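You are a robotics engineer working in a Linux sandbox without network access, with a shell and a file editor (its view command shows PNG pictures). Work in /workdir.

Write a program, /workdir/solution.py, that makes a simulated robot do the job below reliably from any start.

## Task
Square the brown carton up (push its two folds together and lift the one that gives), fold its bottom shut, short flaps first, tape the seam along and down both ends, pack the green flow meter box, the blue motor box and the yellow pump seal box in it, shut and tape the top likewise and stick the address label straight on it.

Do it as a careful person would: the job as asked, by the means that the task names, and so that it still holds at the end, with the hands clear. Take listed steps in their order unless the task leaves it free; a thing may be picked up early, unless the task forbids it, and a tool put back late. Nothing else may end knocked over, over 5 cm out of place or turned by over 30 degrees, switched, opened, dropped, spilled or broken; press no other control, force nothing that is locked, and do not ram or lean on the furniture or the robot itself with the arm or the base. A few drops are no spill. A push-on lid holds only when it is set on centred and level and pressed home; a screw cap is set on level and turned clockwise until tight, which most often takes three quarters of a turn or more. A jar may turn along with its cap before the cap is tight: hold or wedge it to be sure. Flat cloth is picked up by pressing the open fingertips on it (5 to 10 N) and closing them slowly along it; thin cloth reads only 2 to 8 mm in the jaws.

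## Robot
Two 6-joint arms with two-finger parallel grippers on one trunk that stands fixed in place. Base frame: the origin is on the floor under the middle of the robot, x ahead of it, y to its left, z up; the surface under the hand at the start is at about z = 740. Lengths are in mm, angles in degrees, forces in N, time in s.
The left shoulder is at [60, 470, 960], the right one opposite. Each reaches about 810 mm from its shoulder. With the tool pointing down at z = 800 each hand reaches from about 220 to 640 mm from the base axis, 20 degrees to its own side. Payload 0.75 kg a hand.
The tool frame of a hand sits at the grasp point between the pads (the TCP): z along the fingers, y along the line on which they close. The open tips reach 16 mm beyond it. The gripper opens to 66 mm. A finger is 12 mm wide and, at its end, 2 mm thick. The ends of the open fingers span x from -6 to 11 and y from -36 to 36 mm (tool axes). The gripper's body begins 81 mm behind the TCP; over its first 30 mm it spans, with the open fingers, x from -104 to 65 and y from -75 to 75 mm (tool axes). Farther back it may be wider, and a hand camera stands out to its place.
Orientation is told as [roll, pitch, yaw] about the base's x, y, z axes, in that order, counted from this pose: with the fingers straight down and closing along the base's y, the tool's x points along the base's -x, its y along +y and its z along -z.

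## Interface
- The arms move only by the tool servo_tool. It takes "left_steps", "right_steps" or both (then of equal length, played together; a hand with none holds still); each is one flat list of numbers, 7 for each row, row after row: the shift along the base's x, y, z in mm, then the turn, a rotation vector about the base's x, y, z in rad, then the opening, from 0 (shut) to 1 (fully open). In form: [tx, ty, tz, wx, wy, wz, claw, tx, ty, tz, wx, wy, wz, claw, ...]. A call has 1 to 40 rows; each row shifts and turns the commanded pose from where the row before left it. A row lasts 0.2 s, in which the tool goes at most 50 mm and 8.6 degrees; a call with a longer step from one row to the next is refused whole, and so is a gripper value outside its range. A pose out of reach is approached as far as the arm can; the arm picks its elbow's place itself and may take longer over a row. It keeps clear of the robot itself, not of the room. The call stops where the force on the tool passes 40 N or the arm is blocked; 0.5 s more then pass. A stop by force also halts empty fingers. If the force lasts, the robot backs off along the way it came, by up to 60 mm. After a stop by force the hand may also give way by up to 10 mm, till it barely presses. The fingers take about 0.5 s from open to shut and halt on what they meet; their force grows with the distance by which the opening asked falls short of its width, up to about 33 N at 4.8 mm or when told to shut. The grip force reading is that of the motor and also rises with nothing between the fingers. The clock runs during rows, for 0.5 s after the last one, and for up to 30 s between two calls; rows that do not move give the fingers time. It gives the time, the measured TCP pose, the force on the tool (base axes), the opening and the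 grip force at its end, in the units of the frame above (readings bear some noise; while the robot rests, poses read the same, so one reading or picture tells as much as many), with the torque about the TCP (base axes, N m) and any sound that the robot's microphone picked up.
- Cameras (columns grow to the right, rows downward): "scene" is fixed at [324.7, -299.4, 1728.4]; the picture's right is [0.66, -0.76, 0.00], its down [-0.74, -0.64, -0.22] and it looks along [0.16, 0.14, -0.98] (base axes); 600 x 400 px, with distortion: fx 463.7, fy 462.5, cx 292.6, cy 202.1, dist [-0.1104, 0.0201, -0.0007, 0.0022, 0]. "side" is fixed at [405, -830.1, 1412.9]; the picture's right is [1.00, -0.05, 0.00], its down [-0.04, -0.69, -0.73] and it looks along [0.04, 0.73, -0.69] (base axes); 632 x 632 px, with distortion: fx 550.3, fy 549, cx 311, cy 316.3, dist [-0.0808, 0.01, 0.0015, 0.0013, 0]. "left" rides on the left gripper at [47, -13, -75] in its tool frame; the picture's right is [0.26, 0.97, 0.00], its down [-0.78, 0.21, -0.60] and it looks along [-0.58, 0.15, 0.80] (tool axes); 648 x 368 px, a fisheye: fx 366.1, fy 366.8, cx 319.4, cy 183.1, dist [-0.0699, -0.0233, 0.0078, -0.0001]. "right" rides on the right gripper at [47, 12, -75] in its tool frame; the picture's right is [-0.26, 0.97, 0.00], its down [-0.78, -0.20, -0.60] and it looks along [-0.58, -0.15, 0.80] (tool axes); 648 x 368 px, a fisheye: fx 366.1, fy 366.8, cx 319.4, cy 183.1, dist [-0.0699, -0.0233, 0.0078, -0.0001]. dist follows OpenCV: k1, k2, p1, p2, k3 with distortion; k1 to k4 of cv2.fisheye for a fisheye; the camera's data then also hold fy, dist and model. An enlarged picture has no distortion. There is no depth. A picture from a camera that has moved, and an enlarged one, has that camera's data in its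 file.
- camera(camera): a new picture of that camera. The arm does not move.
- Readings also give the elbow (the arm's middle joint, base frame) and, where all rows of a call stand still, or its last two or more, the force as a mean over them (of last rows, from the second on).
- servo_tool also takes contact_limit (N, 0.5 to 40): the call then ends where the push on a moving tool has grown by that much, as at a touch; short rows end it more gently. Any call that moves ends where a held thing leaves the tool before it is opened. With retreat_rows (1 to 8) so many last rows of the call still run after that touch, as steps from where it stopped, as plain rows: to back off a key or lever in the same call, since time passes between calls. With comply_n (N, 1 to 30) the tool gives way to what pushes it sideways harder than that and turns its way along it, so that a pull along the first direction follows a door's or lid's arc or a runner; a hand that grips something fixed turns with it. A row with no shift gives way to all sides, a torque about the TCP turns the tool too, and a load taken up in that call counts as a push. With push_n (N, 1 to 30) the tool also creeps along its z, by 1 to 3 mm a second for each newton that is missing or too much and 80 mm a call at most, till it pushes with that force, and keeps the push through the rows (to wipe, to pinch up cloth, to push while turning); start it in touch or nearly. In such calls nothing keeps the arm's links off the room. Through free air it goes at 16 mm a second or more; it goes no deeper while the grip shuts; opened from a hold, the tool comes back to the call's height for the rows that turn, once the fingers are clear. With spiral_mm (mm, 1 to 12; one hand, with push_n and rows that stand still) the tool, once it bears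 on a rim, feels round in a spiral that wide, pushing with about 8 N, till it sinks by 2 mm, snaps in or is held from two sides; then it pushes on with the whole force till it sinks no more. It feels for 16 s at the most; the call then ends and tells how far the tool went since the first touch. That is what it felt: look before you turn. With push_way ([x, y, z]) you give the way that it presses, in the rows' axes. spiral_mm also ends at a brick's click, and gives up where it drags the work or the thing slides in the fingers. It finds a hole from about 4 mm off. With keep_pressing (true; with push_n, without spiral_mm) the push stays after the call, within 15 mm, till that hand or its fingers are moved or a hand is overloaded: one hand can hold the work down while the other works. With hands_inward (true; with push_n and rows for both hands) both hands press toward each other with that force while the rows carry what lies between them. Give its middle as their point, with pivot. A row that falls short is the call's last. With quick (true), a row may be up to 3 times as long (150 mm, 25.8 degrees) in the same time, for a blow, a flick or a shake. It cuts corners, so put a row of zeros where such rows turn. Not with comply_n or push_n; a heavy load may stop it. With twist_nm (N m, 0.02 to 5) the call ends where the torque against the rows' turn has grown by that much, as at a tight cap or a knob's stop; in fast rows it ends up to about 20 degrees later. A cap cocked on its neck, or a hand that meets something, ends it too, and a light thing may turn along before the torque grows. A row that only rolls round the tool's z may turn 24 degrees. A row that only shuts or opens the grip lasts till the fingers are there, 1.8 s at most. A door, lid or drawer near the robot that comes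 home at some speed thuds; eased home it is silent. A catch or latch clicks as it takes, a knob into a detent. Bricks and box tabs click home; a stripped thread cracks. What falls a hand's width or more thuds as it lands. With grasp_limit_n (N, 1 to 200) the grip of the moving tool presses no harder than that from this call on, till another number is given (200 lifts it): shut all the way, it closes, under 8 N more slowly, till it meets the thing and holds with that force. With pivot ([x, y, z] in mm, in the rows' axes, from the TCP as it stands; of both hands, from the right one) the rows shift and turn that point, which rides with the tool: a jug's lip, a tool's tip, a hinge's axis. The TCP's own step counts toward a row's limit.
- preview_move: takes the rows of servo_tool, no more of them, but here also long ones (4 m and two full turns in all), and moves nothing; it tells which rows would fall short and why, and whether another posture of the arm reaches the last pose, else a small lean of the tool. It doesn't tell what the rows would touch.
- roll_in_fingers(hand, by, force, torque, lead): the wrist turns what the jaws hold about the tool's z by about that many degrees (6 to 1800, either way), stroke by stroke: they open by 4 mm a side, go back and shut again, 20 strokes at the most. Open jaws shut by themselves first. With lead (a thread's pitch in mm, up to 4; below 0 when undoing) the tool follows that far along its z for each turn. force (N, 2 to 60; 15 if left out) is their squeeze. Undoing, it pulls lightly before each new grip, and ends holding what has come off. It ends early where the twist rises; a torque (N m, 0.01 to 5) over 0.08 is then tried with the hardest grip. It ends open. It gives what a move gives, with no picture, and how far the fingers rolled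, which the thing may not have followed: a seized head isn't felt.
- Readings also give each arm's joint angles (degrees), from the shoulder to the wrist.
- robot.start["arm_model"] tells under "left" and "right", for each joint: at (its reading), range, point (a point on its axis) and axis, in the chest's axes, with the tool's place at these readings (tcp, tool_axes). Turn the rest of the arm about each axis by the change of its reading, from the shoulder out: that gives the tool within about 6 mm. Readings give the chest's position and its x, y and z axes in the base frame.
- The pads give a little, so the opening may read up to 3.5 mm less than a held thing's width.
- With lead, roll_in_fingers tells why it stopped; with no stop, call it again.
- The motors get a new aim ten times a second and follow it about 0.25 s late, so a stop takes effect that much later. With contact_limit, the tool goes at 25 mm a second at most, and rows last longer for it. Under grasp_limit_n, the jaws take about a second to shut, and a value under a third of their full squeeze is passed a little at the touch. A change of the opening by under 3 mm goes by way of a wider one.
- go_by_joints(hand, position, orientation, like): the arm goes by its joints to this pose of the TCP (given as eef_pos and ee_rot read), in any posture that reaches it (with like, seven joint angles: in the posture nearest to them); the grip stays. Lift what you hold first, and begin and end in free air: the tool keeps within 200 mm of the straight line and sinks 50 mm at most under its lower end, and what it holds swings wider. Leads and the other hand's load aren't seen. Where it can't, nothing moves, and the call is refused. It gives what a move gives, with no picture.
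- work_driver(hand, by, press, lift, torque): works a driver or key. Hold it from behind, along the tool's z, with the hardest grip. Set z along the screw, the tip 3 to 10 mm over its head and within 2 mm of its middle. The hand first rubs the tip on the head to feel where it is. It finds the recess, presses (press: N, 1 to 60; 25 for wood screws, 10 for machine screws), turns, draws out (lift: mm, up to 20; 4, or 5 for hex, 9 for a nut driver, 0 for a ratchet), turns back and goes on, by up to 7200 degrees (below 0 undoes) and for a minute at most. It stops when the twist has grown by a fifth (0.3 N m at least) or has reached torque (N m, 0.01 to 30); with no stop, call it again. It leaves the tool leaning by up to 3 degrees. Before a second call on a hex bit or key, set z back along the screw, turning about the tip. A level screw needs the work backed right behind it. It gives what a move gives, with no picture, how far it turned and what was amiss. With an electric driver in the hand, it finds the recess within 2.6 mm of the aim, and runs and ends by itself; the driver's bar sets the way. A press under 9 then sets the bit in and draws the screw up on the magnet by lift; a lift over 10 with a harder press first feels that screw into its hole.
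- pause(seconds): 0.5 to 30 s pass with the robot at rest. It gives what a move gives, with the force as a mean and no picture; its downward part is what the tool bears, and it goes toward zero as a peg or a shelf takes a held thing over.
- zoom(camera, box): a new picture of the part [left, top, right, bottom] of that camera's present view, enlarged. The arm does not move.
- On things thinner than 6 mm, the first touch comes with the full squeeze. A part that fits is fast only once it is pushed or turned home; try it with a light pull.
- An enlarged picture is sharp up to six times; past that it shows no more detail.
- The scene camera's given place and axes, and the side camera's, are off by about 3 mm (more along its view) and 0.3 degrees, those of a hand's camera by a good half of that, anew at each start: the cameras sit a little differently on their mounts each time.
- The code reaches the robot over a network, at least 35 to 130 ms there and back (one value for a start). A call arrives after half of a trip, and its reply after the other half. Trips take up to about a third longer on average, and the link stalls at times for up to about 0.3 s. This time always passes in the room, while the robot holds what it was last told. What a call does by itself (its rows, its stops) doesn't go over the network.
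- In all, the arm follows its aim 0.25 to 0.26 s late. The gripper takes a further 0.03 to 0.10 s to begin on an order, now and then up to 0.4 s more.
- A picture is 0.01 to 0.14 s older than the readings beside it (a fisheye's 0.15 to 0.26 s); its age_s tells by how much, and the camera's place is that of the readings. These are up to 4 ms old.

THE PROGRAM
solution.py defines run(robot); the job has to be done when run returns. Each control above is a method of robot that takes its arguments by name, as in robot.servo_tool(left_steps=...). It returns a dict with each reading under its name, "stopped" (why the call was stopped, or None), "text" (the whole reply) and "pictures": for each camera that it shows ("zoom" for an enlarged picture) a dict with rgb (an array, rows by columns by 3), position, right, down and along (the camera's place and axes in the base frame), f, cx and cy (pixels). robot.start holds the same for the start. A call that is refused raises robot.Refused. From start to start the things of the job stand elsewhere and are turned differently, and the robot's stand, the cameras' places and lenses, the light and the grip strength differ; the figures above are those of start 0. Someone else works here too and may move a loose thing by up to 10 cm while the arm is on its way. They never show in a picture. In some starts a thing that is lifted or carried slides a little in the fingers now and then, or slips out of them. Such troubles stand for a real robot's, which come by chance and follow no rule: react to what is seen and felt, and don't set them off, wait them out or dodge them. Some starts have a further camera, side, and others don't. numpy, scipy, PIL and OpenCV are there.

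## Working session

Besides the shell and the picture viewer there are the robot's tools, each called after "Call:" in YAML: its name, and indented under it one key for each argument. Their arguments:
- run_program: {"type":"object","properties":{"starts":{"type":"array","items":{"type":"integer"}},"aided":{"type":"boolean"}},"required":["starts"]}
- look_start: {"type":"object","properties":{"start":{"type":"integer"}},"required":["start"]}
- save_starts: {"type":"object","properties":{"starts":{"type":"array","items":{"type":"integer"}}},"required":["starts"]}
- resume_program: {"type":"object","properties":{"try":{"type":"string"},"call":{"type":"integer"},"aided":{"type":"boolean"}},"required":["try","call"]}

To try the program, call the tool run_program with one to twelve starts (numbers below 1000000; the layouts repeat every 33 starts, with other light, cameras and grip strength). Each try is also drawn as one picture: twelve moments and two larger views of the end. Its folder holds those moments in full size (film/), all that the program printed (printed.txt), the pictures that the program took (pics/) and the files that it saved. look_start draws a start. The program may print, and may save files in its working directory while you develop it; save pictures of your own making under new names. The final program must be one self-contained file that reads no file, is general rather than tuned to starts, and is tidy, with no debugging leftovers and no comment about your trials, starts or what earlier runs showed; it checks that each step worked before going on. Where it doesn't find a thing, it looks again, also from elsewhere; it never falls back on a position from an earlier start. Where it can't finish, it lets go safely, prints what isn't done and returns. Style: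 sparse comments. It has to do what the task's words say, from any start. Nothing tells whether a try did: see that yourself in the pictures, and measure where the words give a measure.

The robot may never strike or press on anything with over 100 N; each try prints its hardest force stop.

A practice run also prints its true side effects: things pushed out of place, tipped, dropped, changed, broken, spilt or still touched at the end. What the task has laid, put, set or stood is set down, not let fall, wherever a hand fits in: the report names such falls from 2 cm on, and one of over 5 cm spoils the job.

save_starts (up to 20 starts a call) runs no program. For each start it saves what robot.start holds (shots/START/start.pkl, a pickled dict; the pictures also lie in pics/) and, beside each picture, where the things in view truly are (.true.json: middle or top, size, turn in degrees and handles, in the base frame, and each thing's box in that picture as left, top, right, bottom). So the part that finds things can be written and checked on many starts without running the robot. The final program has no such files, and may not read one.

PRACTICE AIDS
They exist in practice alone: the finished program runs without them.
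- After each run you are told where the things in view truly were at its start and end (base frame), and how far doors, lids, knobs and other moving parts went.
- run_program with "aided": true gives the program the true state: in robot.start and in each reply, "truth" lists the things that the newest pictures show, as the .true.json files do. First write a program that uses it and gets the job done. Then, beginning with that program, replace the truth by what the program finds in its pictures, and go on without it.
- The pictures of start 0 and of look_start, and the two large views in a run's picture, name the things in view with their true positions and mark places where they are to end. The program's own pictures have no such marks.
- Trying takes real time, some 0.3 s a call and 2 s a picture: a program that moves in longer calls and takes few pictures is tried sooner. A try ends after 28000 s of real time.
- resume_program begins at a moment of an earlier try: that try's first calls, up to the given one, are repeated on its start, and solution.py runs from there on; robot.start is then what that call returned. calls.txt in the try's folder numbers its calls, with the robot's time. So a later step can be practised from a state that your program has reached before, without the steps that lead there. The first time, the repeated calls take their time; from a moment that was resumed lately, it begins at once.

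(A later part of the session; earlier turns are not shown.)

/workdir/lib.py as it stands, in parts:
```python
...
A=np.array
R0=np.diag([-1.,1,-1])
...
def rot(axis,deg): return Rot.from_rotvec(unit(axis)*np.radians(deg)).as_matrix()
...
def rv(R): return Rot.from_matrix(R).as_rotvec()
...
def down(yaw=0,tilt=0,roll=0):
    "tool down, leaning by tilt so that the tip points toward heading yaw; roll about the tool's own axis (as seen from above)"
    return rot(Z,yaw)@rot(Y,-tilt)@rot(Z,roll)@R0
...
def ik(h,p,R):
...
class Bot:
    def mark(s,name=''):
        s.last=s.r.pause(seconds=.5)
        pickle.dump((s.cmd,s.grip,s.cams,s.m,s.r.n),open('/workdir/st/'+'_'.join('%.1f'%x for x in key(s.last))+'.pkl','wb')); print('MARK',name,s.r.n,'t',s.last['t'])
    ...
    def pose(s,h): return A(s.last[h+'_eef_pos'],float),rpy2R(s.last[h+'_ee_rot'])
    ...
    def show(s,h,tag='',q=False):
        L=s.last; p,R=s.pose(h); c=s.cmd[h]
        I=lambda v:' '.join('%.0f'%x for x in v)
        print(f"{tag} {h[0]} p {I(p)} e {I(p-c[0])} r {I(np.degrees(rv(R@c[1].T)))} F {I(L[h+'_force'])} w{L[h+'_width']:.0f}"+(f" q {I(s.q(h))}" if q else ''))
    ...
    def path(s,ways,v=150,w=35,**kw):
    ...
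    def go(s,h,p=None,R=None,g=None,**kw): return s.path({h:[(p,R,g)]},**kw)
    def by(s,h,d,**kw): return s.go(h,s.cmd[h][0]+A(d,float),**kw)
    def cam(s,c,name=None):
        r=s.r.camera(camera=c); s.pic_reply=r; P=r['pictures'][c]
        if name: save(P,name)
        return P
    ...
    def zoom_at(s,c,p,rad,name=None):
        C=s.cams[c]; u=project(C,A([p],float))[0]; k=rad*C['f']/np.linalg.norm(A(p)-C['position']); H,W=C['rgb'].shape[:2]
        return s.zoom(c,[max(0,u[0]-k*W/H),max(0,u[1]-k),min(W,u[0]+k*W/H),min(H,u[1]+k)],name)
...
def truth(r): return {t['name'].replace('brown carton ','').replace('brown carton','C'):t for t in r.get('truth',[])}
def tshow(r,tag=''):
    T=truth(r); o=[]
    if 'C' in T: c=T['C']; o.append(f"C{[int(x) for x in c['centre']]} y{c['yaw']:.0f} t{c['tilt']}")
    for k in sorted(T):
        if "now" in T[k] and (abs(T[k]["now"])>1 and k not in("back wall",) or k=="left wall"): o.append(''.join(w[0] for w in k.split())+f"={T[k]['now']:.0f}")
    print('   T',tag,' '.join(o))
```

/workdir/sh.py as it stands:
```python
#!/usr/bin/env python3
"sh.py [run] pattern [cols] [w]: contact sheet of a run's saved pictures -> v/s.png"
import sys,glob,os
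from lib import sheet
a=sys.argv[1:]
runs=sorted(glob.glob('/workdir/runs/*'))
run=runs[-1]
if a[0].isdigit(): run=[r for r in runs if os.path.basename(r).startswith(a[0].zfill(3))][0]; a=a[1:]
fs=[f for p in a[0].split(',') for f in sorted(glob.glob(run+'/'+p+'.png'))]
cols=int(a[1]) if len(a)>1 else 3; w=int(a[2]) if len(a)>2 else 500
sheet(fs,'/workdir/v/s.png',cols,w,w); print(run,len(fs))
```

View /workdir/v/s.png

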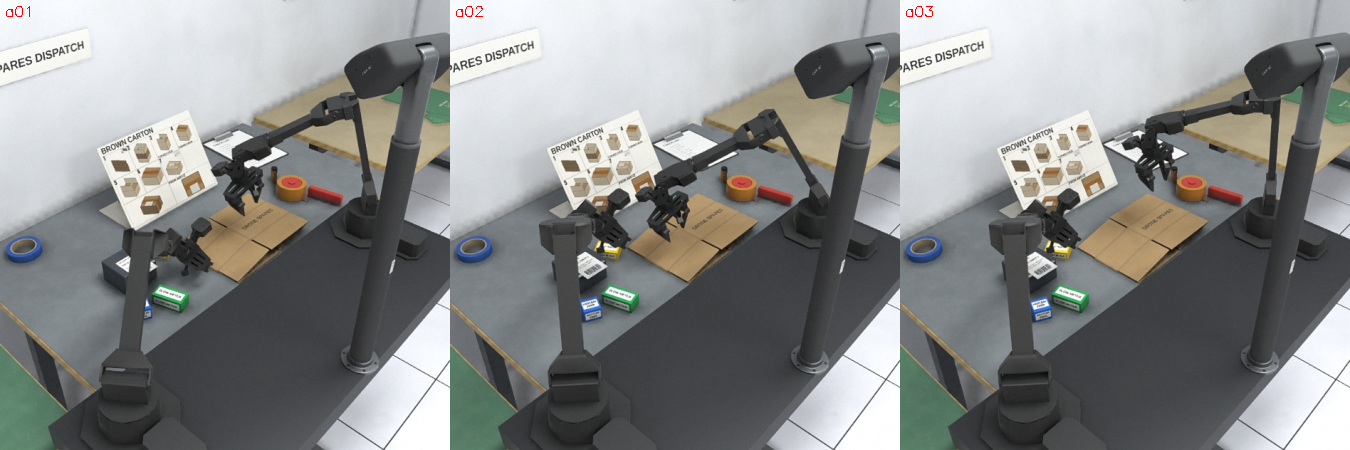

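```bash
cd /workdir; cat > solution.py <<'E'
import sys; sys.path.insert(0,'/workdir')
from lib import *
def run(robot):
    b=Bot(robot); b.cam('side')
    def geo():
        T=truth(b.last if 'truth' in b.last else b.pic_reply); c=A(T['C']['centre']); c[2]=740; yaw=T['C']['yaw']
        return c,rot(Z,yaw)@X,yaw,T['left wall']['now']
    b.last=b.r.pause(seconds=.5)
    c,u,yaw,th=geo(); c=c-u*8
    def RH(t): return rot(Z,yaw+90)@rot(X,t)@R0
    def hook(th,t,below,sq):
        a=np.radians(th); R=RH(t); return c+u*(105+160*np.cos(a)-sq)+Z*(4+160*np.sin(a)-below)-16*R[:,2]+33*R[:,1],R
    b.by('right',u*10+Z*70)
    p,R=hook(th,25,0,-33); b.path({'right':[(p+Z*40,R,1),(p-Z*15,)],'left':[(None,down(yaw,42)),(None,)]})
    for th,t,below,sq in ((th,25,15,6),(40,25,15,6),(60,25,15,6),(75,25,15,6),(85,20,15,6),(88,12,24,6)):
        b.go('right',*hook(th,t,below,sq),v=50); b.show('right',th); tshow(b.last)
    b.cam('side','a01')
    b.mark('a')
    b.by('left',[0,40,60]); b.by('left',[0,80,100]); tshow(b.last)
    for th in (100,115,130):
        b.go('right',*hook(th,12,26,6),v=40); b.show('right'); tshow(b.last)
    b.cam('side','a02')
    b.mark('b')
    for th,below in ((115,22),(100,15),(90,8),(80,8),(70,8)):
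        b.go('right',*hook(th,15,below,0),v=40); tshow(b.last)
    b.by('right',[0,0,60]); tshow(b.last)
    b.cam('side','a03')
    b.mark('c')
E
```

```text
(no output)
```

Call:
resume_program:
  try: "011_start5"
  call: 11
  aided: true

```text
start 5: the program ran to its end; ended at 59 s after 27 calls; force stops 1, the hardest at 45 N; side effects: none; picture: runs/012_start5/film.png
truly, at the start (base frame, mm): brown carton middle [380.0, -180.0, 742.0], turned -90.0 degrees; green flow meter box middle [337.0, 102.0, 759.0], turned -162.0 degrees; brown carton inside top [335.0, -180.0, 823.0], turned -90.0 degrees; blue motor box middle [365.0, 189.0, 760.0], turned -115.0 degrees; yellow pump seal box middle [535.0, -29.0, 754.0], turned -147.0 degrees; address label middle [468.0, 110.0, 815.0], turned -90.0 degrees; brown carton back wall middle [380.0, -340.0, 751.0], turned to 178.0 degrees (shut 90.0, open 0.0); brown carton back top flap middle [471.0, -340.0, 751.0], turned to 0.0 degrees (shut 90.0, open 0.0); brown carton back bottom flap middle [289.0, -340.0, 751.0], turned to 0.0 degrees (shut 90.0, open 0.0); label feeder middle [501.0, 110.0, 777.0], turned -90.0 degrees; brown carton left wall middle [380.0, -155.0, 748.0], turned to 2.0 degrees (shut 90.0, open 0.0); brown carton front top flap middle [471.0, -180.0, 742.0], turned to 0.0 degrees (shut 90.0, open 0.0); brown carton left top flap middle [467.0, -155.0, 748.0], turned to 0.0 degrees (shut 90.0, open 0.0); brown carton front bottom flap middle [289.0, -180.0, 742.0], turned to 0.0 degrees (shut 90.0, open 0.0); brown carton left bottom flap middle [293.0, -155.0, 748.0], turned to 0.0 degrees (shut 90.0, open 0.0); red tape gun middle [399.0, -616.0, 769.0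], turned 10.0 degrees
truly, at the end (base frame, mm): brown carton middle [390.0, -100.0, 764.0], turned -80.0 degrees; green flow meter box middle [337.0, 102.0, 759.0], turned -162.0 degrees; brown carton inside top [350.0, -124.0, 843.0], turned -80.0 degrees; blue motor box middle [365.0, 189.0, 760.0], turned -115.0 degrees; yellow pump seal box middle [540.0, -23.0, 754.0], turned -149.0 degrees; address label middle [468.0, 110.0, 815.0], turned -90.0 degrees; brown carton left wall middle [386.0, -77.0, 797.0], turned to 17.3 degrees (shut 90.0, open 0.0); brown carton left top flap middle [472.0, -62.0, 797.0], turned to -0.9 degrees (shut 90.0, open 0.0); brown carton back bottom flap middle [329.0, -273.0, 782.0], turned to 0.2 degrees (shut 90.0, open 0.0); label feeder middle [501.0, 110.0, 777.0], turned -90.0 degrees; brown carton back wall middle [419.0, -257.0, 782.0], turned to 162.7 degrees (shut 90.0, open 0.0); brown carton left bottom flap middle [300.0, -93.0, 797.0], turned to -0.7 degrees (shut 90.0, open 0.0); brown carton right bottom flap middle [336.0, -295.0, 750.0], turned to 0.7 degrees (shut 90.0, open 0.0); brown carton front top flap middle [480.0, -84.0, 764.0], turned to 1.3 degrees (shut 90.0, open 0.0); brown carton front bottom flap middle [301.0, -116.0, 764.0], turned to 1.0 degrees (shut 90.0, open 0.0); brown carton back top flap middle [508.0, -241.0, 782.0], turned to 0.1 degrees (shut 90.0, open 0.0)
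truly, parts that move: brown carton back wall turns from 90 (shut) to 0 (open) degrees: 178 at the start, 115.2 to 178 on the way, 162.7 at the end; brown carton back top flap turns from 90 (shut) to 0 (open) degrees: 0 at the start, 0 to 0.1 on the way, 0.1 at the end; brown carton back bottom flap turns from 90 (shut) to 0 (open) degrees: 0 at the start, 0 to 0.3 on the way, 0.2 at the end; brown carton left wall turns from 90 (shut) to 0 (open) degrees: 2 at the start, 2 to 64.8 on the way, 17.3 at the end; brown carton front top flap turns from 90 (shut) to 0 (open) degrees: 0 at the start, 0 to 4.1 on the way, 1.3 at the end; brown carton left top flap turns from 90 (shut) to 0 (open) degrees: 0 at the start, -0.9 to 0 on the way, -0.9 at the end; brown carton front bottom flap turns from 90 (shut) to 0 (open) degrees: 0 at the start, 0 to 1 on the way, 1 at the end; brown carton left bottom flap turns from 90 (shut) to 0 (open) degrees: 0 at the start, -0.7 to 0 on the way, -0.7 at the end
state mismatch 1.2000000000000313
16.6 r p 380 -420 803 e -1 -8 -0 r 0 -0 -1 F 6 -8 -2 w66
   T  C[379, -191, 744] y-89 t1 lw=18
40 r p 373 -386 856 e -7 -4 -5 r 0 1 -1 F -1 -3 -6 w66
   T  C[378, -191, 746] y-90 t1 lw=41
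60 r p 375 -346 891 e -4 -8 -5 r -0 1 -1 F -1 -6 -6 w66
   T  C[378, -192, 753] y-90 t4 lw=53
75 r p 382 -322 912 e 4 -22 -0 r -0 -0 -3 F -3 -14 4 w66
   T  C[379, -192, 758] y-90 t6 lw=63
85 r p 396 -305 929 e 19 -35 14 r 0 -3 -5 F -2 -26 21 w66
   T  C[381, -190, 765] y-88 t11 ftf=3 lw=65
STOP stopped in row 2 (right hand): the force on the tool passed its limit at 45 N (the readings are from after the stop); the commanded pose is now the measured one
88 r p 403 -301 938 e 0 0 0 r 0 0 0 F 4 0 4 w66
   T  C[385, -188, 769] y-88 t13 ftf=4 lw=63
MARK a 23 t 37.3
   T  C[391, -101, 773] y-81 t16 ftf=1 lw=19 rw=19
 r p 371 -228 896 e -4 -3 -2 r 0 0 -0 F -7 -5 1 w66
   T  C[390, -100, 764] y-80 t12 lw=17 rw=17
 r p 370 -189 882 e -4 -3 -3 r -0 0 -0 F -8 -5 1 w66
   T  C[390, -100, 764] y-80 t12 lw=17 rw=17
 r p 369 -154 860 e -4 -4 -3 r -0 0 -0 F -6 -7 0 w66
   T  C[390, -100, 764] y-80 t12 ftf=1 lw=17 rw=17
MARK b 30 t 48.0
   T  C[390, -100, 764] y-80 t12 ftf=1 lw=17
   T  C[390, -100, 764] y-80 t12 ftf=1 lw=17
   T  C[390, -100, 764] y-80 t12 ftf=1 lw=17
   T  C[390, -100, 764] y-80 t12 ftf=1 lw=17
   T  C[390, -100, 764] y-80 t12 ftf=1 lw=17
   T  C[390, -100, 764] y-80 t12 ftf=1 lw=17
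MARK c 38 t 58.5
```

```bash
cd /workdir; python3 sh.py 'a*' 3 450
```

```text
/workdir/runs/012_start5 3
```

View /workdir/v/s.png

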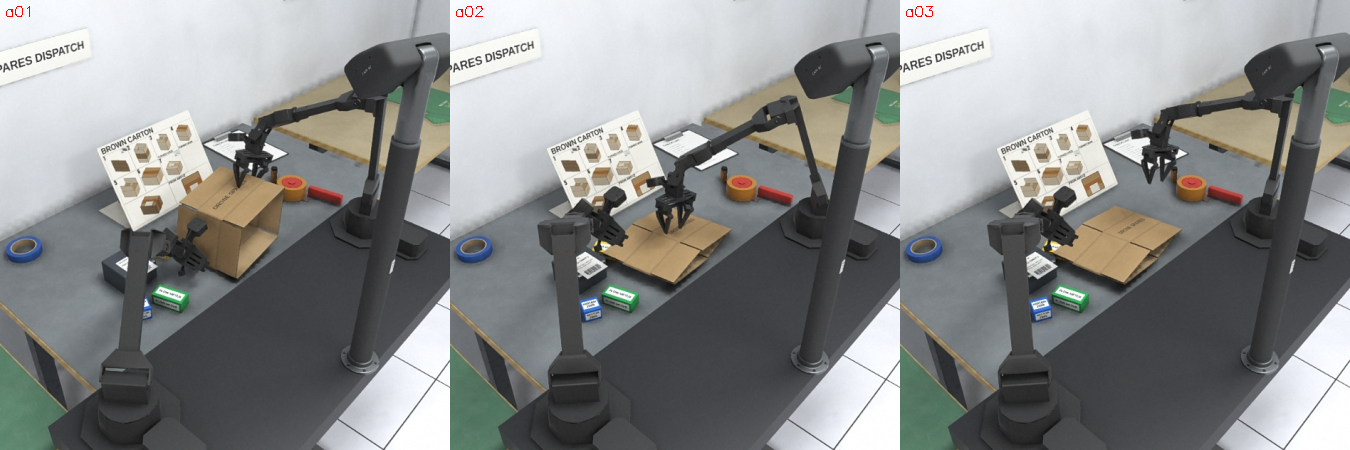

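```bash
cd /workdir; python3 -c "
from lib import *
a=cv2.imread('runs/012_start5/a01.png')[200:420,180:420]; b=cv2.imread('runs/007_start5/a90.png')[200:420,180:420]
import glob
f=sorted(glob.glob('runs/012_start5/film/*')); print(f)
c=cv2.imread(f[7])[120:340,160:400]
cv2.imwrite('v/s.png',cv2.resize(np.hstack([a,b,c]),None,fx=2.2,fy=2.2,interpolation=cv2.INTER_CUBIC))
"
```

```text
['runs/012_start5/film/00_0s.png', 'runs/012_start5/film/01_6s.png', 'runs/012_start5/film/02_11s.png', 'runs/012_start5/film/03_20s.png', 'runs/012_start5/film/04_27s.png', 'runs/012_start5/film/05_32s.png', 'runs/012_start5/film/06_32s.png', 'runs/012_start5/film/07_37s.png', 'runs/012_start5/film/08_43s.png', 'runs/012_start5/film/09_50s.png', 'runs/012_start5/film/10_56s.png', 'runs/012_start5/film/11_59s.png']
```

View /workdir/v/s.png

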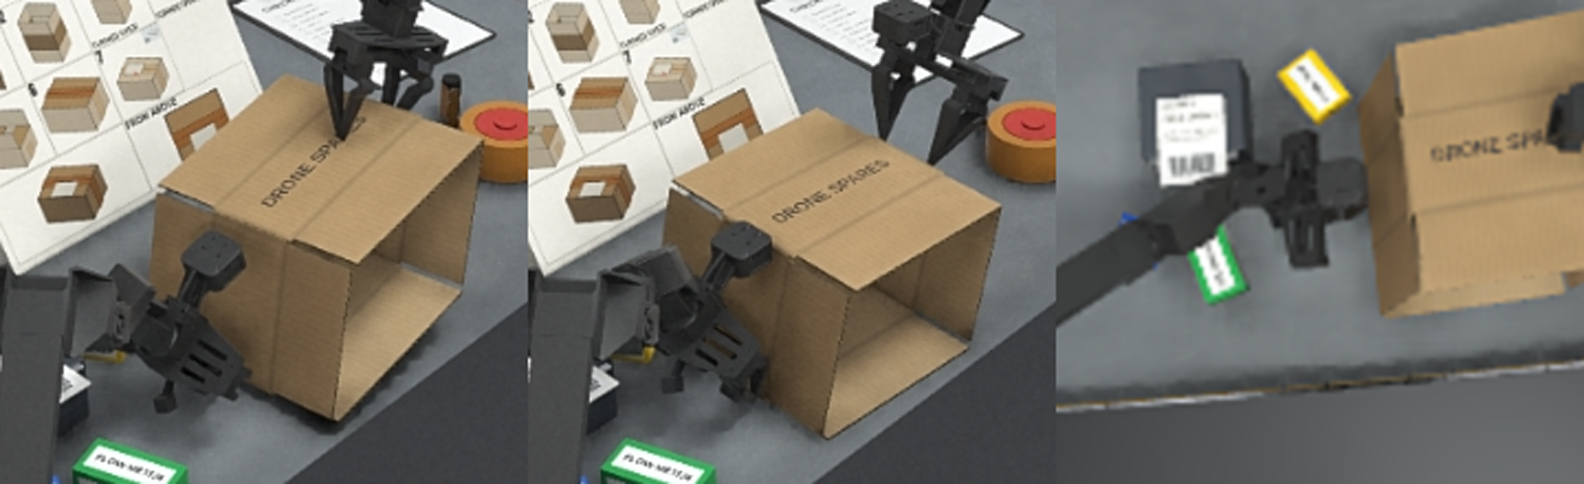

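```bash
cd /workdir; python3 - <<'E'
s=open('solution.py').read()
s=s.replace("p,R=hook(th,25,0,-33)","p,R=hook(th,16,0,-33)")
s=s.replace("((th,25,15,6),(40,25,15,6),(60,25,15,6),(75,25,15,6),(85,20,15,6),(88,12,24,6))","((th,16,12,6),(40,16,12,6),(60,16,14,6),(75,16,20,6),(85,16,26,6))")
s=s.replace("hook(th,12,26,6)","hook(th,16,28,6)").replace("((115,22),(100,15),(90,8),(80,8),(70,8))","((115,24),(100,20),(90,14),(80,10),(70,10))")
open('solution.py','w').write(s)
E
```

```text
(no output)
```

Call:
resume_program:
  try: "011_start5"
  call: 11
  aided: true

```text
start 5: the program ran to its end; ended at 56 s after 26 calls; force stops 0; side effects: none; picture: runs/013_start5/film.png
truly, at the start (base frame, mm): brown carton middle [380.0, -180.0, 742.0], turned -90.0 degrees; green flow meter box middle [337.0, 102.0, 759.0], turned -162.0 degrees; brown carton inside top [335.0, -180.0, 823.0], turned -90.0 degrees; blue motor box middle [365.0, 189.0, 760.0], turned -115.0 degrees; yellow pump seal box middle [535.0, -29.0, 754.0], turned -147.0 degrees; address label middle [468.0, 110.0, 815.0], turned -90.0 degrees; brown carton back wall middle [380.0, -340.0, 751.0], turned to 178.0 degrees (shut 90.0, open 0.0); brown carton back top flap middle [471.0, -340.0, 751.0], turned to 0.0 degrees (shut 90.0, open 0.0); brown carton back bottom flap middle [289.0, -340.0, 751.0], turned to 0.0 degrees (shut 90.0, open 0.0); label feeder middle [501.0, 110.0, 777.0], turned -90.0 degrees; brown carton left wall middle [380.0, -155.0, 748.0], turned to 2.0 degrees (shut 90.0, open 0.0); brown carton front top flap middle [471.0, -180.0, 742.0], turned to 0.0 degrees (shut 90.0, open 0.0); brown carton left top flap middle [467.0, -155.0,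 748.0], turned to 0.0 degrees (shut 90.0, open 0.0); brown carton front bottom flap middle [289.0, -180.0, 742.0], turned to 0.0 degrees (shut 90.0, open 0.0); brown carton left bottom flap middle [293.0, -155.0, 748.0], turned to 0.0 degrees (shut 90.0, open 0.0); red tape gun middle [399.0, -616.0, 769.0], turned 10.0 degrees
truly, at the end (base frame, mm): brown carton middle [381.0, -178.0, 742.0], turned -91.0 degrees; green flow meter box middle [337.0, 102.0, 759.0], turned -162.0 degrees; brown carton inside top [337.0, -178.0, 823.0], turned -91.0 degrees; blue motor box middle [365.0, 189.0, 760.0], turned -115.0 degrees; yellow pump seal box middle [539.0, -25.0, 754.0], turned -147.0 degrees; address label middle [468.0, 110.0, 815.0], turned -90.0 degrees; brown carton back wall middle [381.0, -206.0, 903.0], turned to 100.1 degrees (shut 90.0, open 0.0); brown carton right wall middle [380.0, -299.0, 822.0], turned to 79.9 degrees (shut 90.0, open 0.0); brown carton back bottom flap middle [290.0, -205.0, 903.0], turned to 0.0 degrees (shut 90.0, open 0.0); brown carton left wall middle [382.0, -85.0, 823.0], turned to 79.9 degrees (shut 90.0, open 0.0); brown carton back top flap middle [472.0, -207.0, 903.0], turned to 0.0 degrees (shut 90.0, open 0.0); brown carton right bottom flap middle [293.0, -298.0, 822.0], turned to -0.0 degrees (shut 90.0, open 0.0); brown carton right top flap middle [468.0, -300.0, 822.0], turned to -0.0 degrees (shut 90.0, open 0.0); brown carton left bottom flap middle [295.0, -84.0, 823.0], turned to 0.0 degrees (shut 90.0, open 0.0); brown carton left top flap middle [470.0, -87.0, 823.0], turned to 1.3 degrees (shut 90.0, open 0.0); label feeder middle [501.0, 110.0, 777.0], turned -90.0 degrees
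truly, parts that move: brown carton back wall turns from 90 (shut) to 0 (open) degrees: 178 at the start, 45 to 178 on the way, 100.1 at the end; brown carton back top flap turns from 90 (shut) to 0 (open) degrees: 0 at the start, 0 to 0 on the way, 0 at the end; brown carton back bottom flap turns from 90 (shut) to 0 (open) degrees: 0 at the start, 0 to 0 on the way, 0 at the end; brown carton left wall turns from 90 (shut) to 0 (open) degrees: 2 at the start, 2 to 135 on the way, 79.9 at the end; brown carton front top flap turns from 90 (shut) to 0 (open) degrees: 0 at the start, 0 to 0.1 on the way, 0.1 at the end; brown carton left top flap turns from 90 (shut) to 0 (open) degrees: 0 at the start, 0 to 1.3 on the way, 1.3 at the end; brown carton front bottom flap turns from 90 (shut) to 0 (open) degrees: 0 at the start, 0 to 0.4 on the way, 0.4 at the end; brown carton left bottom flap turns from 90 (shut) to 0 (open) degrees: 0 at the start, 0 to 0 on the way, 0 at the end
state mismatch 1.2000000000000313
16.6 r p 381 -422 802 e -1 -14 -1 r 0 -0 -2 F 4 -10 -3 w66
   T  C[382, -189, 744] y-90 t1 lw=15
40 r p 375 -385 856 e -6 -8 -4 r 0 1 -1 F -1 -5 -5 w66
   T  C[382, -188, 744] y-91 t1 lw=42
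60 r p 377 -344 890 e -2 -9 -3 r 0 0 -1 F -1 -5 -1 w66
   T  C[382, -189, 744] y-91 t1 lw=62
75 r p 378 -305 907 e 1 -9 4 r 0 -0 -1 F -6 -8 7 w66
   T  C[382, -189, 745] y-90 t2 lw=78
85 r p 379 -276 910 e 2 -7 9 r 1 -1 -1 F -8 -9 13 w66
   T  C[382, -189, 745] y-90 t2 lw=90
MARK a 22 t 36.0
   T  C[382, -188, 742] y-90 t0 lw=90 rw=90
 r p 377 -231 903 e 1 -4 5 r 1 -1 -1 F -3 -4 6 w66
   T  C[382, -188, 742] y-90 t0 lw=106 rw=106
 r p 372 -193 885 e -2 -6 -0 r 0 -0 -0 F -5 -7 2 w66
   T  C[379, -186, 742] y-91 t0 lw=122 rw=122
 r p 372 -159 866 e -0 -7 3 r 0 -0 -1 F -7 -9 8 w66
   T  C[379, -177, 742] y-91 t0 ltf=1 lw=135 rw=135
MARK b 29 t 45.6
   T  C[379, -177, 742] y-91 t0 ltf=1 lw=122
   T  C[381, -178, 742] y-91 t0 ltf=1 lw=107
   T  C[381, -178, 742] y-91 t0 ltf=1 lw=90
   T  C[381, -178, 742] y-91 t0 ltf=1 lw=83
   T  C[381, -178, 742] y-91 t0 ltf=1 lw=80
   T  C[381, -178, 742] y-91 t0 ltf=1 lw=80
MARK c 37 t 56.0
```

```bash
cd /workdir; python3 sh.py 'a*' 3 450
```

```text
/workdir/runs/013_start5 3
```

View /workdir/v/s.png

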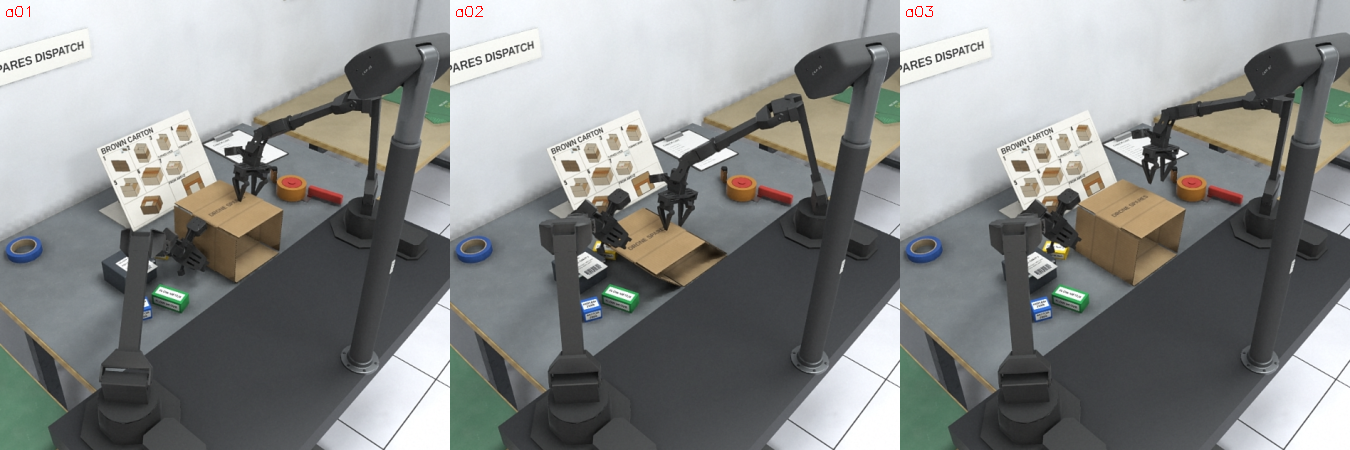

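```bash
cd /workdir; cp solution.py exp_overbend.py; cp runs/011_start5/solution.py exp_pop.py
cat >> lib.py <<'E'
def gun_pose(r):
    t=truth(r).get('red tape gun')
    return None if t is None else (A(t['centre']),t['yaw'],t['tilt'],A(t['handles'][0]))
E
cat > solution.py <<'E'
import sys; sys.path.insert(0,'/workdir')
from lib import *
def run(robot):
    b=Bot(robot); h='right'
    c=A([399,-616,769.]); G=rot(Z,10); gam=30; gx=-55
    Rt=rot(Y,-gam)@R0; pt=A([gx,-17,-2.])
    R=G@Rt; p=c+G@pt
    b.path({h:[(b.cmd[h][0]+Z*40,),(p-R[:,2]*110,R,1)]}); b.cam(h,'a0')
    b.go(h,p-R[:,2]*40); b.cam(h,'a1')
    b.go(h,p,v=60); b.go(h,g=0.); b.last=b.r.pause(seconds=1); b.show(h,'grip'); print(b.last['right_finger_force']); b.cam(h,'a2')
    b.m['Rt'],b.m['pt']=Rt,pt
    def chk(tag):
        b.last=b.r.pause(seconds=.5); g=gun_pose(b.last); p,R=b.pose(h); b.show(h,tag,True)
        if g: print('   gun',g[1:3],'centre in tool',(g[0]-p)@R,'handle',(g[3]-p)@R)
    print('nominal',-pt@Rt,(A([-93,-17,0])-pt)@Rt)
    b.cam('scene'); chk('g')
    b.by(h,[0,0,150],v=60); b.cam(h,'a3'); b.cam('scene','a4'); chk('up')
    b.mark('a')
    def at(roller,head,lam):
        u=rot(Z,head)@X; l=np.radians(lam); xg=-Z*np.cos(l)-u*np.sin(l); yg=-u*np.cos(l)+Z*np.sin(l); G=np.column_stack([xg,yg,np.cross(xg,yg)])
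        return A(roller)+G@(pt-[141.5,-50.5,0]),G@Rt
    b.go(h,*at([480,-480,880],110,30),v=80,w=25); b.cam(h,'a5'); b.cam('scene','a6'); b.cam('side','a7'); chk('vert')
    b.mark('b')
E
python3 -c "
from lib import *
gam=30;Rt=rot(Y,-gam)@R0; pt=A([-55,-17,-2.]);G=rot(Z,10)
p0=A([399,-616,919.])+G@pt;Ra=G@Rt
def at(roller,head,lam):
        u=rot(Z,head)@X; l=np.radians(lam); xg=-Z*np.cos(l)-u*np.sin(l); yg=-u*np.cos(l)+Z*np.sin(l); G=np.column_stack([xg,yg,np.cross(xg,yg)])
        return A(roller)+G@(pt-[141.5,-50.5,0]),G@Rt
p1,R1=at([480,-480,880],110,30)
for t in np.linspace(0,1,6):
  print(ik('right',p0+(p1-p0)*t,Rot.from_rotvec(rv(R1@Ra.T)*t).as_matrix()@Ra)[0])
"
```

```text
[-45.03  -6.74 132.42  37.38  42.44 -80.48]
[-40.59  -9.73 131.54  44.33  49.04 -50.79]
[-34.78 -13.9  133.6   55.03  48.62 -23.23]
[-24.82 -19.25 136.93  66.39  39.51   5.25]
[ -8.48 -23.37 138.04  72.53  20.1   39.16]
[  11.26  -22.11  133.03  -53.51    8.26 -157.27]
```

```bash
cd /workdir; cat >> lib.py <<'E'
LIM=A([[-175,-104,2,-175,-105,-175],[175,70,178,175,126,175.]])
def trace(h,poses,q=None,step=20,astep=5):
    "joint path through poses (nearest branch); None where out of reach"
    out=[]
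    for (p0,Ra),(p1,Rb) in zip(poses[:-1],poses[1:]):
        w=rv(Rb@Ra.T); n=int(max(1,np.linalg.norm(A(p1)-p0)/step,np.degrees(np.linalg.norm(w))/astep))
        for t in np.linspace(0,1,n+1):
            S=ik(h,A(p0)+(A(p1)-p0)*t,Rot.from_rotvec(w*t).as_matrix()@Ra)
            if not S: return None
            if q is not None:
                for s in S: s[[3,5]]+=360*np.round((q[[3,5]]-s[[3,5]])/360)
                S.sort(key=lambda s:np.abs(s-q).sum())
            q=S[0]; out.append(q)
    return A(out)
def gunG(head,lam):
    u=rot(Z,head)@X; l=np.radians(lam); xg=-Z*np.cos(l)-u*np.sin(l); yg=-u*np.cos(l)+Z*np.sin(l); return np.column_stack([xg,yg,np.cross(xg,yg)])
E
python3 -c "
from lib import *
gam=30;Rt=rot(Y,-gam)@R0; pt=A([-55,-17,-2.]);G=rot(Z,10)
def at(roller,head,lam): G=gunG(head,lam); return A(roller)+G@(pt-[141.5,-50.5,0]),G@Rt
for head in (110,135,160):
  Q=trace('right',[(A([399,-616,919.])+G@pt,G@Rt),(A([420,-500,1050.]),rot(Z,50)@G@Rt),at([450,-220,960],head,20)])
  print(head,Q[::7].round())
"
sed -i 's/b.go(h,\*at(\[480,-480,880\],110,30),v=80,w=25)/b.path({h:[([420,-500,1050.],rot(Z,50)@G@Rt),at([450,-220,960],135,20)]},v=80,w=25)/' solution.py
```

```text
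110 [[ -45.   -7.  132.   37.   42.  -80.]
 [ -28.   -8.  114.   31.   68.  -84.]
 [ -12.   -8.  103.   23.   75.  -90.]
 [   8.  -12.  102.    4.   68.  -95.]
 [  28.  -12.  101.  -18.   63. -101.]
 [  42.  -10.  100.  -37.   58. -112.]
 [  50.   -7.   99.  -51.   51. -130.]]
135 [[-45.  -7. 132.  37.  42. -80.]
 [-28.  -8. 114.  31.  68. -84.]
 [-18.  -5. 102.  34.  80. -70.]
 [-13.  -7. 105.  45.  78. -35.]
 [ -5. -12. 112.  55.  67.   0.]
 [  9. -18. 117.  58.  46.  40.]
 [ 29. -18. 114.  28.  24. 110.]]
160 [[-45.  -7. 132.  37.  42. -80.]
 [-28.  -8. 114.  31.  68. -84.]
 [-17.  -4. 101.  32.  82. -68.]
 [-10.  -4.  99.  40.  85. -28.]
 [ -3.  -7. 102.  50.  78.  10.]
 [  8. -11. 106.  57.  63.  49.]
 [ 23. -13. 106.  50.  42.  97.]]
```

Call:
resume_program:
  try: "013_start5"
  call: 37
  aided: true

```text
start 5: the program ran to its end; ended at 86 s after 22 calls; force stops 0; side effects: pk gun is still touched; picture: runs/014_start5/film.png
truly, at the start (base frame, mm): brown carton middle [380.0, -180.0, 742.0], turned -90.0 degrees; green flow meter box middle [337.0, 102.0, 759.0], turned -162.0 degrees; brown carton inside top [335.0, -180.0, 823.0], turned -90.0 degrees; blue motor box middle [365.0, 189.0, 760.0], turned -115.0 degrees; yellow pump seal box middle [535.0, -29.0, 754.0], turned -147.0 degrees; address label middle [468.0, 110.0, 815.0], turned -90.0 degrees; brown carton back wall middle [380.0, -340.0, 751.0], turned to 178.0 degrees (shut 90.0, open 0.0); brown carton back top flap middle [471.0, -340.0, 751.0], turned to 0.0 degrees (shut 90.0, open 0.0); brown carton back bottom flap middle [289.0, -340.0, 751.0], turned to 0.0 degrees (shut 90.0, open 0.0); label feeder middle [501.0, 110.0, 777.0], turned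 -90.0 degrees; brown carton left wall middle [380.0, -155.0, 748.0], turned to 2.0 degrees (shut 90.0, open 0.0); brown carton front top flap middle [471.0, -180.0, 742.0], turned to 0.0 degrees (shut 90.0, open 0.0); brown carton left top flap middle [467.0, -155.0, 748.0], turned to 0.0 degrees (shut 90.0, open 0.0); brown carton front bottom flap middle [289.0, -180.0, 742.0], turned to 0.0 degrees (shut 90.0, open 0.0); brown carton left bottom flap middle [293.0, -155.0, 748.0], turned to 0.0 degrees (shut 90.0, open 0.0); red tape gun middle [399.0, -616.0, 769.0], turned 10.0 degrees
truly, at the end (base frame, mm): brown carton middle [381.0, -178.0, 742.0], turned -91.0 degrees; green flow meter box middle [337.0, 102.0, 759.0], turned -162.0 degrees; brown carton inside top [337.0, -178.0, 823.0], turned -91.0 degrees; blue motor box middle [365.0, 189.0, 760.0], turned -115.0 degrees; yellow pump seal box middle [539.0, -25.0, 754.0], turned -147.0 degrees; address label middle [468.0, 110.0, 815.0], turned -90.0 degrees; red tape gun middle [457.0, -224.0, 1091.0], turned -43.0 degrees; brown carton left wall middle [382.0, -85.0, 823.0], turned to 79.9 degrees (shut 90.0, open 0.0); brown carton left bottom flap middle [295.0, -84.0, 823.0], turned to 0.0 degrees (shut 90.0, open 0.0); brown carton left top flap middle [470.0, -87.0, 823.0], turned to 1.3 degrees (shut 90.0, open 0.0); label feeder middle [501.0, 110.0, 777.0], turned -90.0 degrees; brown carton back top flap middle [472.0, -207.0, 903.0], turned to 0.0 degrees (shut 90.0, open 0.0); brown carton back wall middle [381.0, -206.0, 903.0], turned to 100.1 degrees (shut 90.0, open 0.0); brown carton back bottom flap middle [290.0, -205.0, 903.0], turned to 0.0 degrees (shut 90.0, open 0.0);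 brown carton front bottom flap middle [290.0, -177.0, 742.0], turned to 0.4 degrees (shut 90.0, open 0.0); brown carton front top flap middle [473.0, -179.0, 742.0], turned to 0.1 degrees (shut 90.0, open 0.0)
truly, parts that move: brown carton back wall turns from 90 (shut) to 0 (open) degrees: 178 at the start, 45 to 178 on the way, 100.1 at the end; brown carton back top flap turns from 90 (shut) to 0 (open) degrees: 0 at the start, 0 to 0 on the way, 0 at the end; brown carton back bottom flap turns from 90 (shut) to 0 (open) degrees: 0 at the start, 0 to 0 on the way, 0 at the end; brown carton left wall turns from 90 (shut) to 0 (open) degrees: 2 at the start, 2 to 135 on the way, 79.9 at the end; brown carton front top flap turns from 90 (shut) to 0 (open) degrees: 0 at the start, 0 to 0.1 on the way, 0.1 at the end; brown carton left top flap turns from 90 (shut) to 0 (open) degrees: 0 at the start, 0 to 1.3 on the way, 1.3 at the end; brown carton front bottom flap turns from 90 (shut) to 0 (open) degrees: 0 at the start, 0 to 0.4 on the way, 0.4 at the end; brown carton left bottom flap turns from 90 (shut) to 0 (open) degrees: 0 at the start, 0 to 0 on the way, 0 at the end
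state mismatch 0.9999999999998508
grip r p 343 -637 770 e -5 6 3 r 2 -0 0 F -5 4 4 w22
33.0
nominal [-48.63  17.    25.77] [ 31.91   0.   -20.73]
g r p 343 -637 770 e -5 6 3 r 2 -0 0 F -4 4 4 w22 q -46 20 140 82 26 -133
   gun (10.0, 0) centre in tool [-50.08  11.32  31.36] handle [ 30.22  -5.29 -16.45]
up r p 340 -635 908 e -8 7 -9 r 2 1 1 F -0 -0 -11 w22 q -46 -6 134 38 44 -82
   gun (11.0, 4) centre in tool [-51.24  14.42  33.22] handle [ 27.08  -3.14 -17.3 ]
MARK a 52 t 72.4
vert r p 427 -195 1141 e 1 -2 -15 r -3 2 -1 F -6 -8 -8 w22 q 40 -13 107 -13 28 172
   gun (-43.0, 90) centre in tool [-50.73  21.47  34.8 ] handle [ 26.51   5.14 -17.5 ]
MARK b 59 t 86.3
```

```bash
cd /workdir; python3 sh.py 'a*' 4 450
```

```text
/workdir/runs/014_start5 8
```

View /workdir/v/s.png

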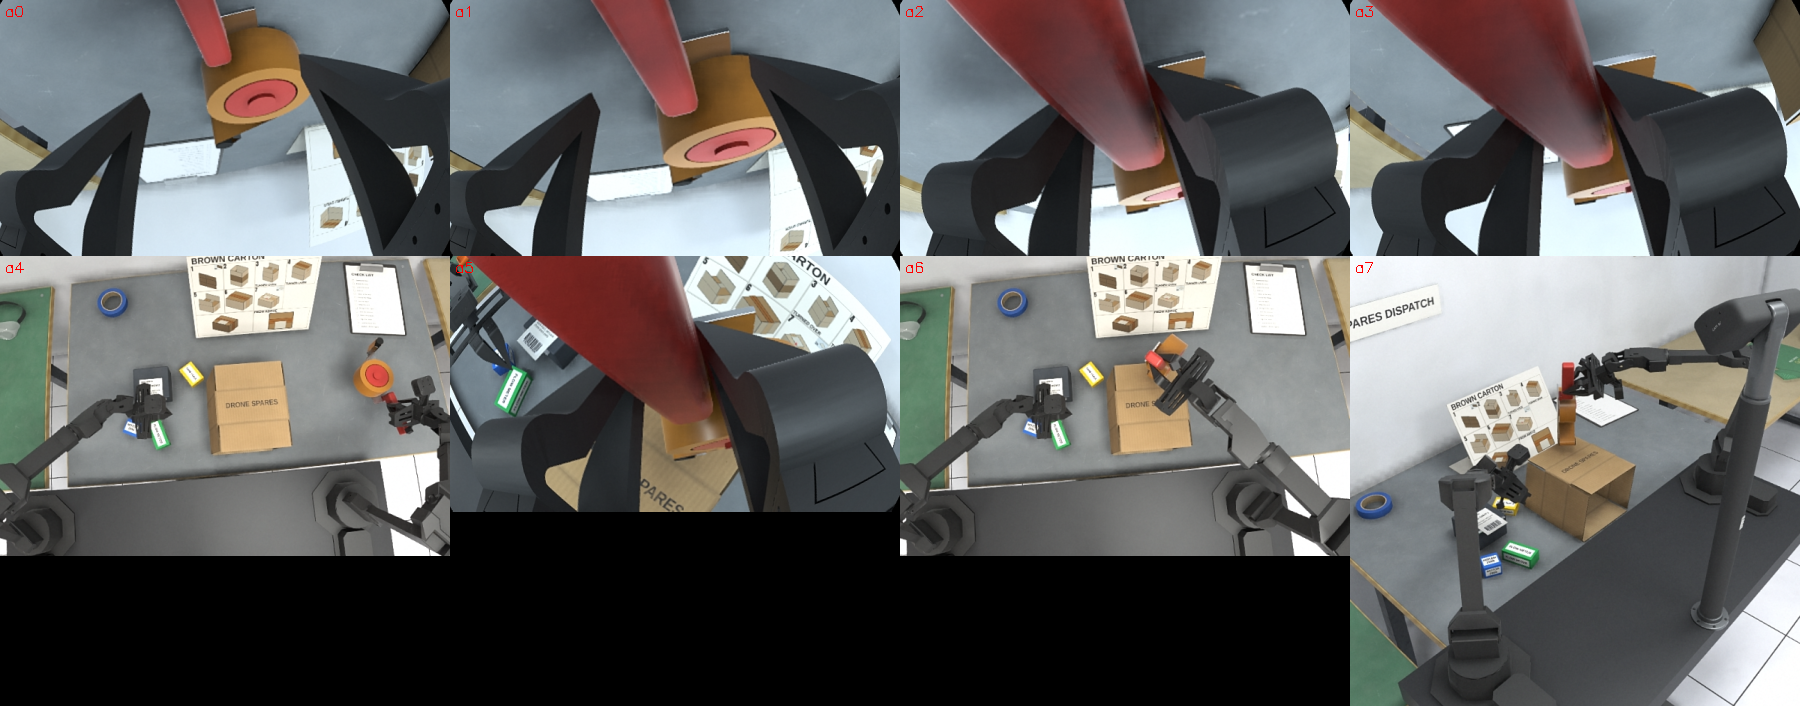

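```bash
cd /workdir
cat > solution.py <<'E'
import sys; sys.path.insert(0,'/workdir')
from lib import *
def run(robot):
    b=Bot(robot); h='right'; Rt,pt=b.m['Rt'],b.m['pt']
    def at(roller,head,lam): G=gunG(head,lam); return A(roller)+G@(pt-[141.5,-50.5,0]),G@Rt
    def chk(tag,pic=None):
        if pic: b.zoom_at('side',[590,-470,780],130,pic)
        g=gun_pose(b.pic_reply if pic else b.last); p,R=b.pose(h); b.show(h,tag)
        if g: print('   centre in tool',((g[0]-p)@R).round(),'handle',((g[3]-p)@R).round(), [k for k in truth(b.pic_reply) if 'tape' in k])
    H=115; u=rot(Z,H)@X; s=A([620,-530,752.])
    b.path({h:[at([560,-480,960],H,30),at(s+Z*45,H,30)]},v=100); chk('above','a0')
    b.by(h,[0,0,-60],contact_limit=5,v=25); chk('touch'); print(b.last['text'][-200:])
    dz=(b.cmd[h][0]-at(s,H,30)[0])[2]; print(dz); s[2]+=dz-6
    b.go(h,*at(s,H,30)); chk('press','a1')
    b.go(h,*at(s+u*50,H,30),v=40); chk('drag')
    b.go(h,*at(s+u*100,H,30),v=40); chk('drag','a2')
    b.mark('a')
    b.go(h,*at(s+u*130+Z*30,H,30),v=40); chk('lift','a3')
    b.go(h,*at(s+u*140,H,30),v=40); chk('down','a4')
    b.mark('b')
    for lam in (45,55,65):
        b.go(h,*at(s+u*140,H,lam),v=40); chk(lam,'a5_%d'%lam); print([k for k in b.last if 'left' not in k and 'right' not in k and 'chest' not in k], b.last.get('sound'))
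    b.go(h,*at(s+u*170+Z*50,H,65),v=40); chk('off','a6')
E
```

```text
(no output)
```

Call:
resume_program:
  try: "014_start5"
  call: 59
  aided: true

```text
start 5: the program ran to its end; ended at 109 s after 22 calls; force stops 0; side effects: pk gun is still touched; picture: runs/015_start5/film.png
truly, at the start (base frame, mm): brown carton middle [380.0, -180.0, 742.0], turned -90.0 degrees; green flow meter box middle [337.0, 102.0, 759.0], turned -162.0 degrees; brown carton inside top [335.0, -180.0, 823.0], turned -90.0 degrees; blue motor box middle [365.0, 189.0, 760.0], turned -115.0 degrees; yellow pump seal box middle [535.0, -29.0, 754.0], turned -147.0 degrees; address label middle [468.0, 110.0, 815.0], turned -90.0 degrees; brown carton back wall middle [380.0, -340.0, 751.0], turned to 178.0 degrees (shut 90.0, open 0.0); brown carton back top flap middle [471.0, -340.0, 751.0], turned to 0.0 degrees (shut 90.0, open 0.0); brown carton back bottom flap middle [289.0, -340.0, 751.0], turned to 0.0 degrees (shut 90.0, open 0.0); label feeder middle [501.0, 110.0, 777.0], turned -90.0 degrees; brown carton left wall middle [380.0, -155.0, 748.0], turned to 2.0 degrees (shut 90.0, open 0.0); brown carton front top flap middle [471.0, -180.0, 742.0], turned to 0.0 degrees (shut 90.0, open 0.0); brown carton left top flap middle [467.0, -155.0, 748.0], turned to 0.0 degrees (shut 90.0, open 0.0); brown carton front bottom flap middle [289.0, -180.0, 742.0], turned to 0.0 degrees (shut 90.0, open 0.0); brown carton left bottom flap middle [293.0, -155.0, 748.0], turned to 0.0 degrees (shut 90.0, open 0.0); red tape gun middle [399.0, -616.0, 769.0], turned 10.0 degrees
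truly, at the end (base frame, mm): brown carton middle [381.0, -178.0, 742.0], turned -91.0 degrees; green flow meter box middle [337.0, 102.0, 759.0], turned -162.0 degrees; brown carton inside top [337.0, -178.0, 823.0], turned -91.0 degrees; blue motor box middle [365.0, 189.0, 760.0], turned -115.0 degrees; yellow pump seal box middle [539.0, -25.0, 754.0], turned -147.0 degrees; address label middle [468.0, 110.0, 815.0], turned -90.0 degrees; red tape gun middle [587.0, -435.0, 898.0], turned -55.0 degrees; brown carton left wall middle [382.0, -85.0, 823.0], turned to 79.9 degrees (shut 90.0, open 0.0); brown carton left bottom flap middle [295.0, -84.0, 823.0], turned to 0.0 degrees (shut 90.0, open 0.0); brown carton right top flap middle [468.0, -300.0, 822.0], turned to -0.0 degrees (shut 90.0, open 0.0); brown carton left top flap middle [470.0, -87.0, 823.0], turned to 1.3 degrees (shut 90.0, open 0.0); label feeder middle [501.0, 110.0, 777.0], turned -90.0 degrees; brown carton back top flap middle [472.0, -207.0, 903.0], turned to 0.0 degrees (shut 90.0, open 0.0); brown carton right wall middle [380.0, -299.0, 822.0], turned to 79.9 degrees (shut 90.0, open 0.0); brown carton back wall middle [381.0, -206.0, 903.0], turned to 100.1 degrees (shut 90.0, open 0.0); brown carton back bottom flap middle [290.0, -205.0, 903.0], turned to 0.0 degrees (shut 90.0, open 0.0)
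truly, parts that move: brown carton back wall turns from 90 (shut) to 0 (open) degrees: 178 at the start, 100.1 to 178 on the way, 100.1 at the end; brown carton back top flap turns from 90 (shut) to 0 (open) degrees: 0 at the start, 0 to 0 on the way, 0 at the end; brown carton back bottom flap turns from 90 (shut) to 0 (open) degrees: 0 at the start, 0 to 0 on the way, 0 at the end; brown carton left wall turns from 90 (shut) to 0 (open) degrees: 2 at the start, 2 to 79.9 on the way, 79.9 at the end; brown carton front top flap turns from 90 (shut) to 0 (open) degrees: 0 at the start, 0 to 0.1 on the way, 0.1 at the end; brown carton left top flap turns from 90 (shut) to 0 (open) degrees: 0 at the start, 0 to 1.3 on the way, 1.3 at the end; brown carton front bottom flap turns from 90 (shut) to 0 (open) degrees: 0 at the start, 0 to 0.4 on the way, 0.4 at the end; brown carton left bottom flap turns from 90 (shut) to 0 (open) degrees: 0 at the start, 0 to 0 on the way, 0 at the end
state mismatch 1.0000000000001492
above r p 591 -465 976 e -1 1 -8 r -1 2 -1 F 1 0 3 w22
   centre in tool [-50.  26.  36.] handle [ 27.   9. -18.] ['red tape gun']
touch r p 594 -464 938 e 2 3 0 r -2 0 -0 F 1 0 -4 w22
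   centre in tool [-51.  29.  35.] handle [ 26.  11. -17.] ['red tape gun']
0, 1.0, -0.0001], [0.0, 0.0001, 1.0]]
stopped in row 12 (right hand): the force on the tool changed by as much as was asked; the commanded pose now lies on the row's line, as far along as the tool got
-1.4239918436421704
press r p 595 -465 938 e 2 1 6 r -1 0 -1 F -1 -1 4 w22
   centre in tool [-50.  29.  36.] handle [ 26.  10. -18.] ['red tape gun']
drag r p 577 -423 937 e 6 -2 6 r -2 -0 -1 F 8 -1 1 w22
   centre in tool [-52.  28.  35.] handle [ 26.  10. -18.] ['red tape gun']
drag r p 571 -411 938 e 21 -35 6 r -2 -0 -0 F 8 -2 0 w22
   centre in tool [-52.  29.  35.] handle [ 25.  11. -17.] ['red tape gun']
MARK a 68 t 100.2
lift r p 565 -402 939 e 27 -53 -22 r -1 1 0 F 11 1 -7 w22
   centre in tool [-51.  29.  36.] handle [ 26.  10. -17.] ['red tape gun']
down r p 565 -396 937 e 32 -56 5 r -1 -1 1 F 1 0 8 w22
   centre in tool [-52.  29.  35.] handle [ 26.  11. -17.] ['red tape gun']
MARK b 73 t 104.3
45 r p 564 -394 936 e 50 -96 29 r 12 5 2 F 0 -2 7 w22
   centre in tool [-52.  29.  34.] handle [ 26.  10. -17.] ['red tape gun']
['stopped', 'text', 't', 'truth', 'pictures'] None
55 r p 564 -392 935 e 61 -118 50 r 20 9 3 F 1 1 9 w22
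   centre in tool [-52.  29.  35.] handle [ 25.  10. -17.] ['red tape gun']
['stopped', 'text', 't', 'truth', 'pictures'] None
65 r p 564 -391 934 e 70 -137 76 r 29 13 3 F 2 -1 9 w22
   centre in tool [-52.  30.  34.] handle [ 25.  11. -17.] ['red tape gun']
['stopped', 'text', 't', 'truth', 'pictures'] None
off r p 556 -385 935 e 75 -158 27 r 29 15 3 F 9 2 -3 w22
   centre in tool [-52.  30.  35.] handle [ 26.  11. -17.] ['red tape gun']
```

```bash
cd /workdir; python3 sh.py 'a*' 5 380
```

```text
/workdir/runs/015_start5 9
```

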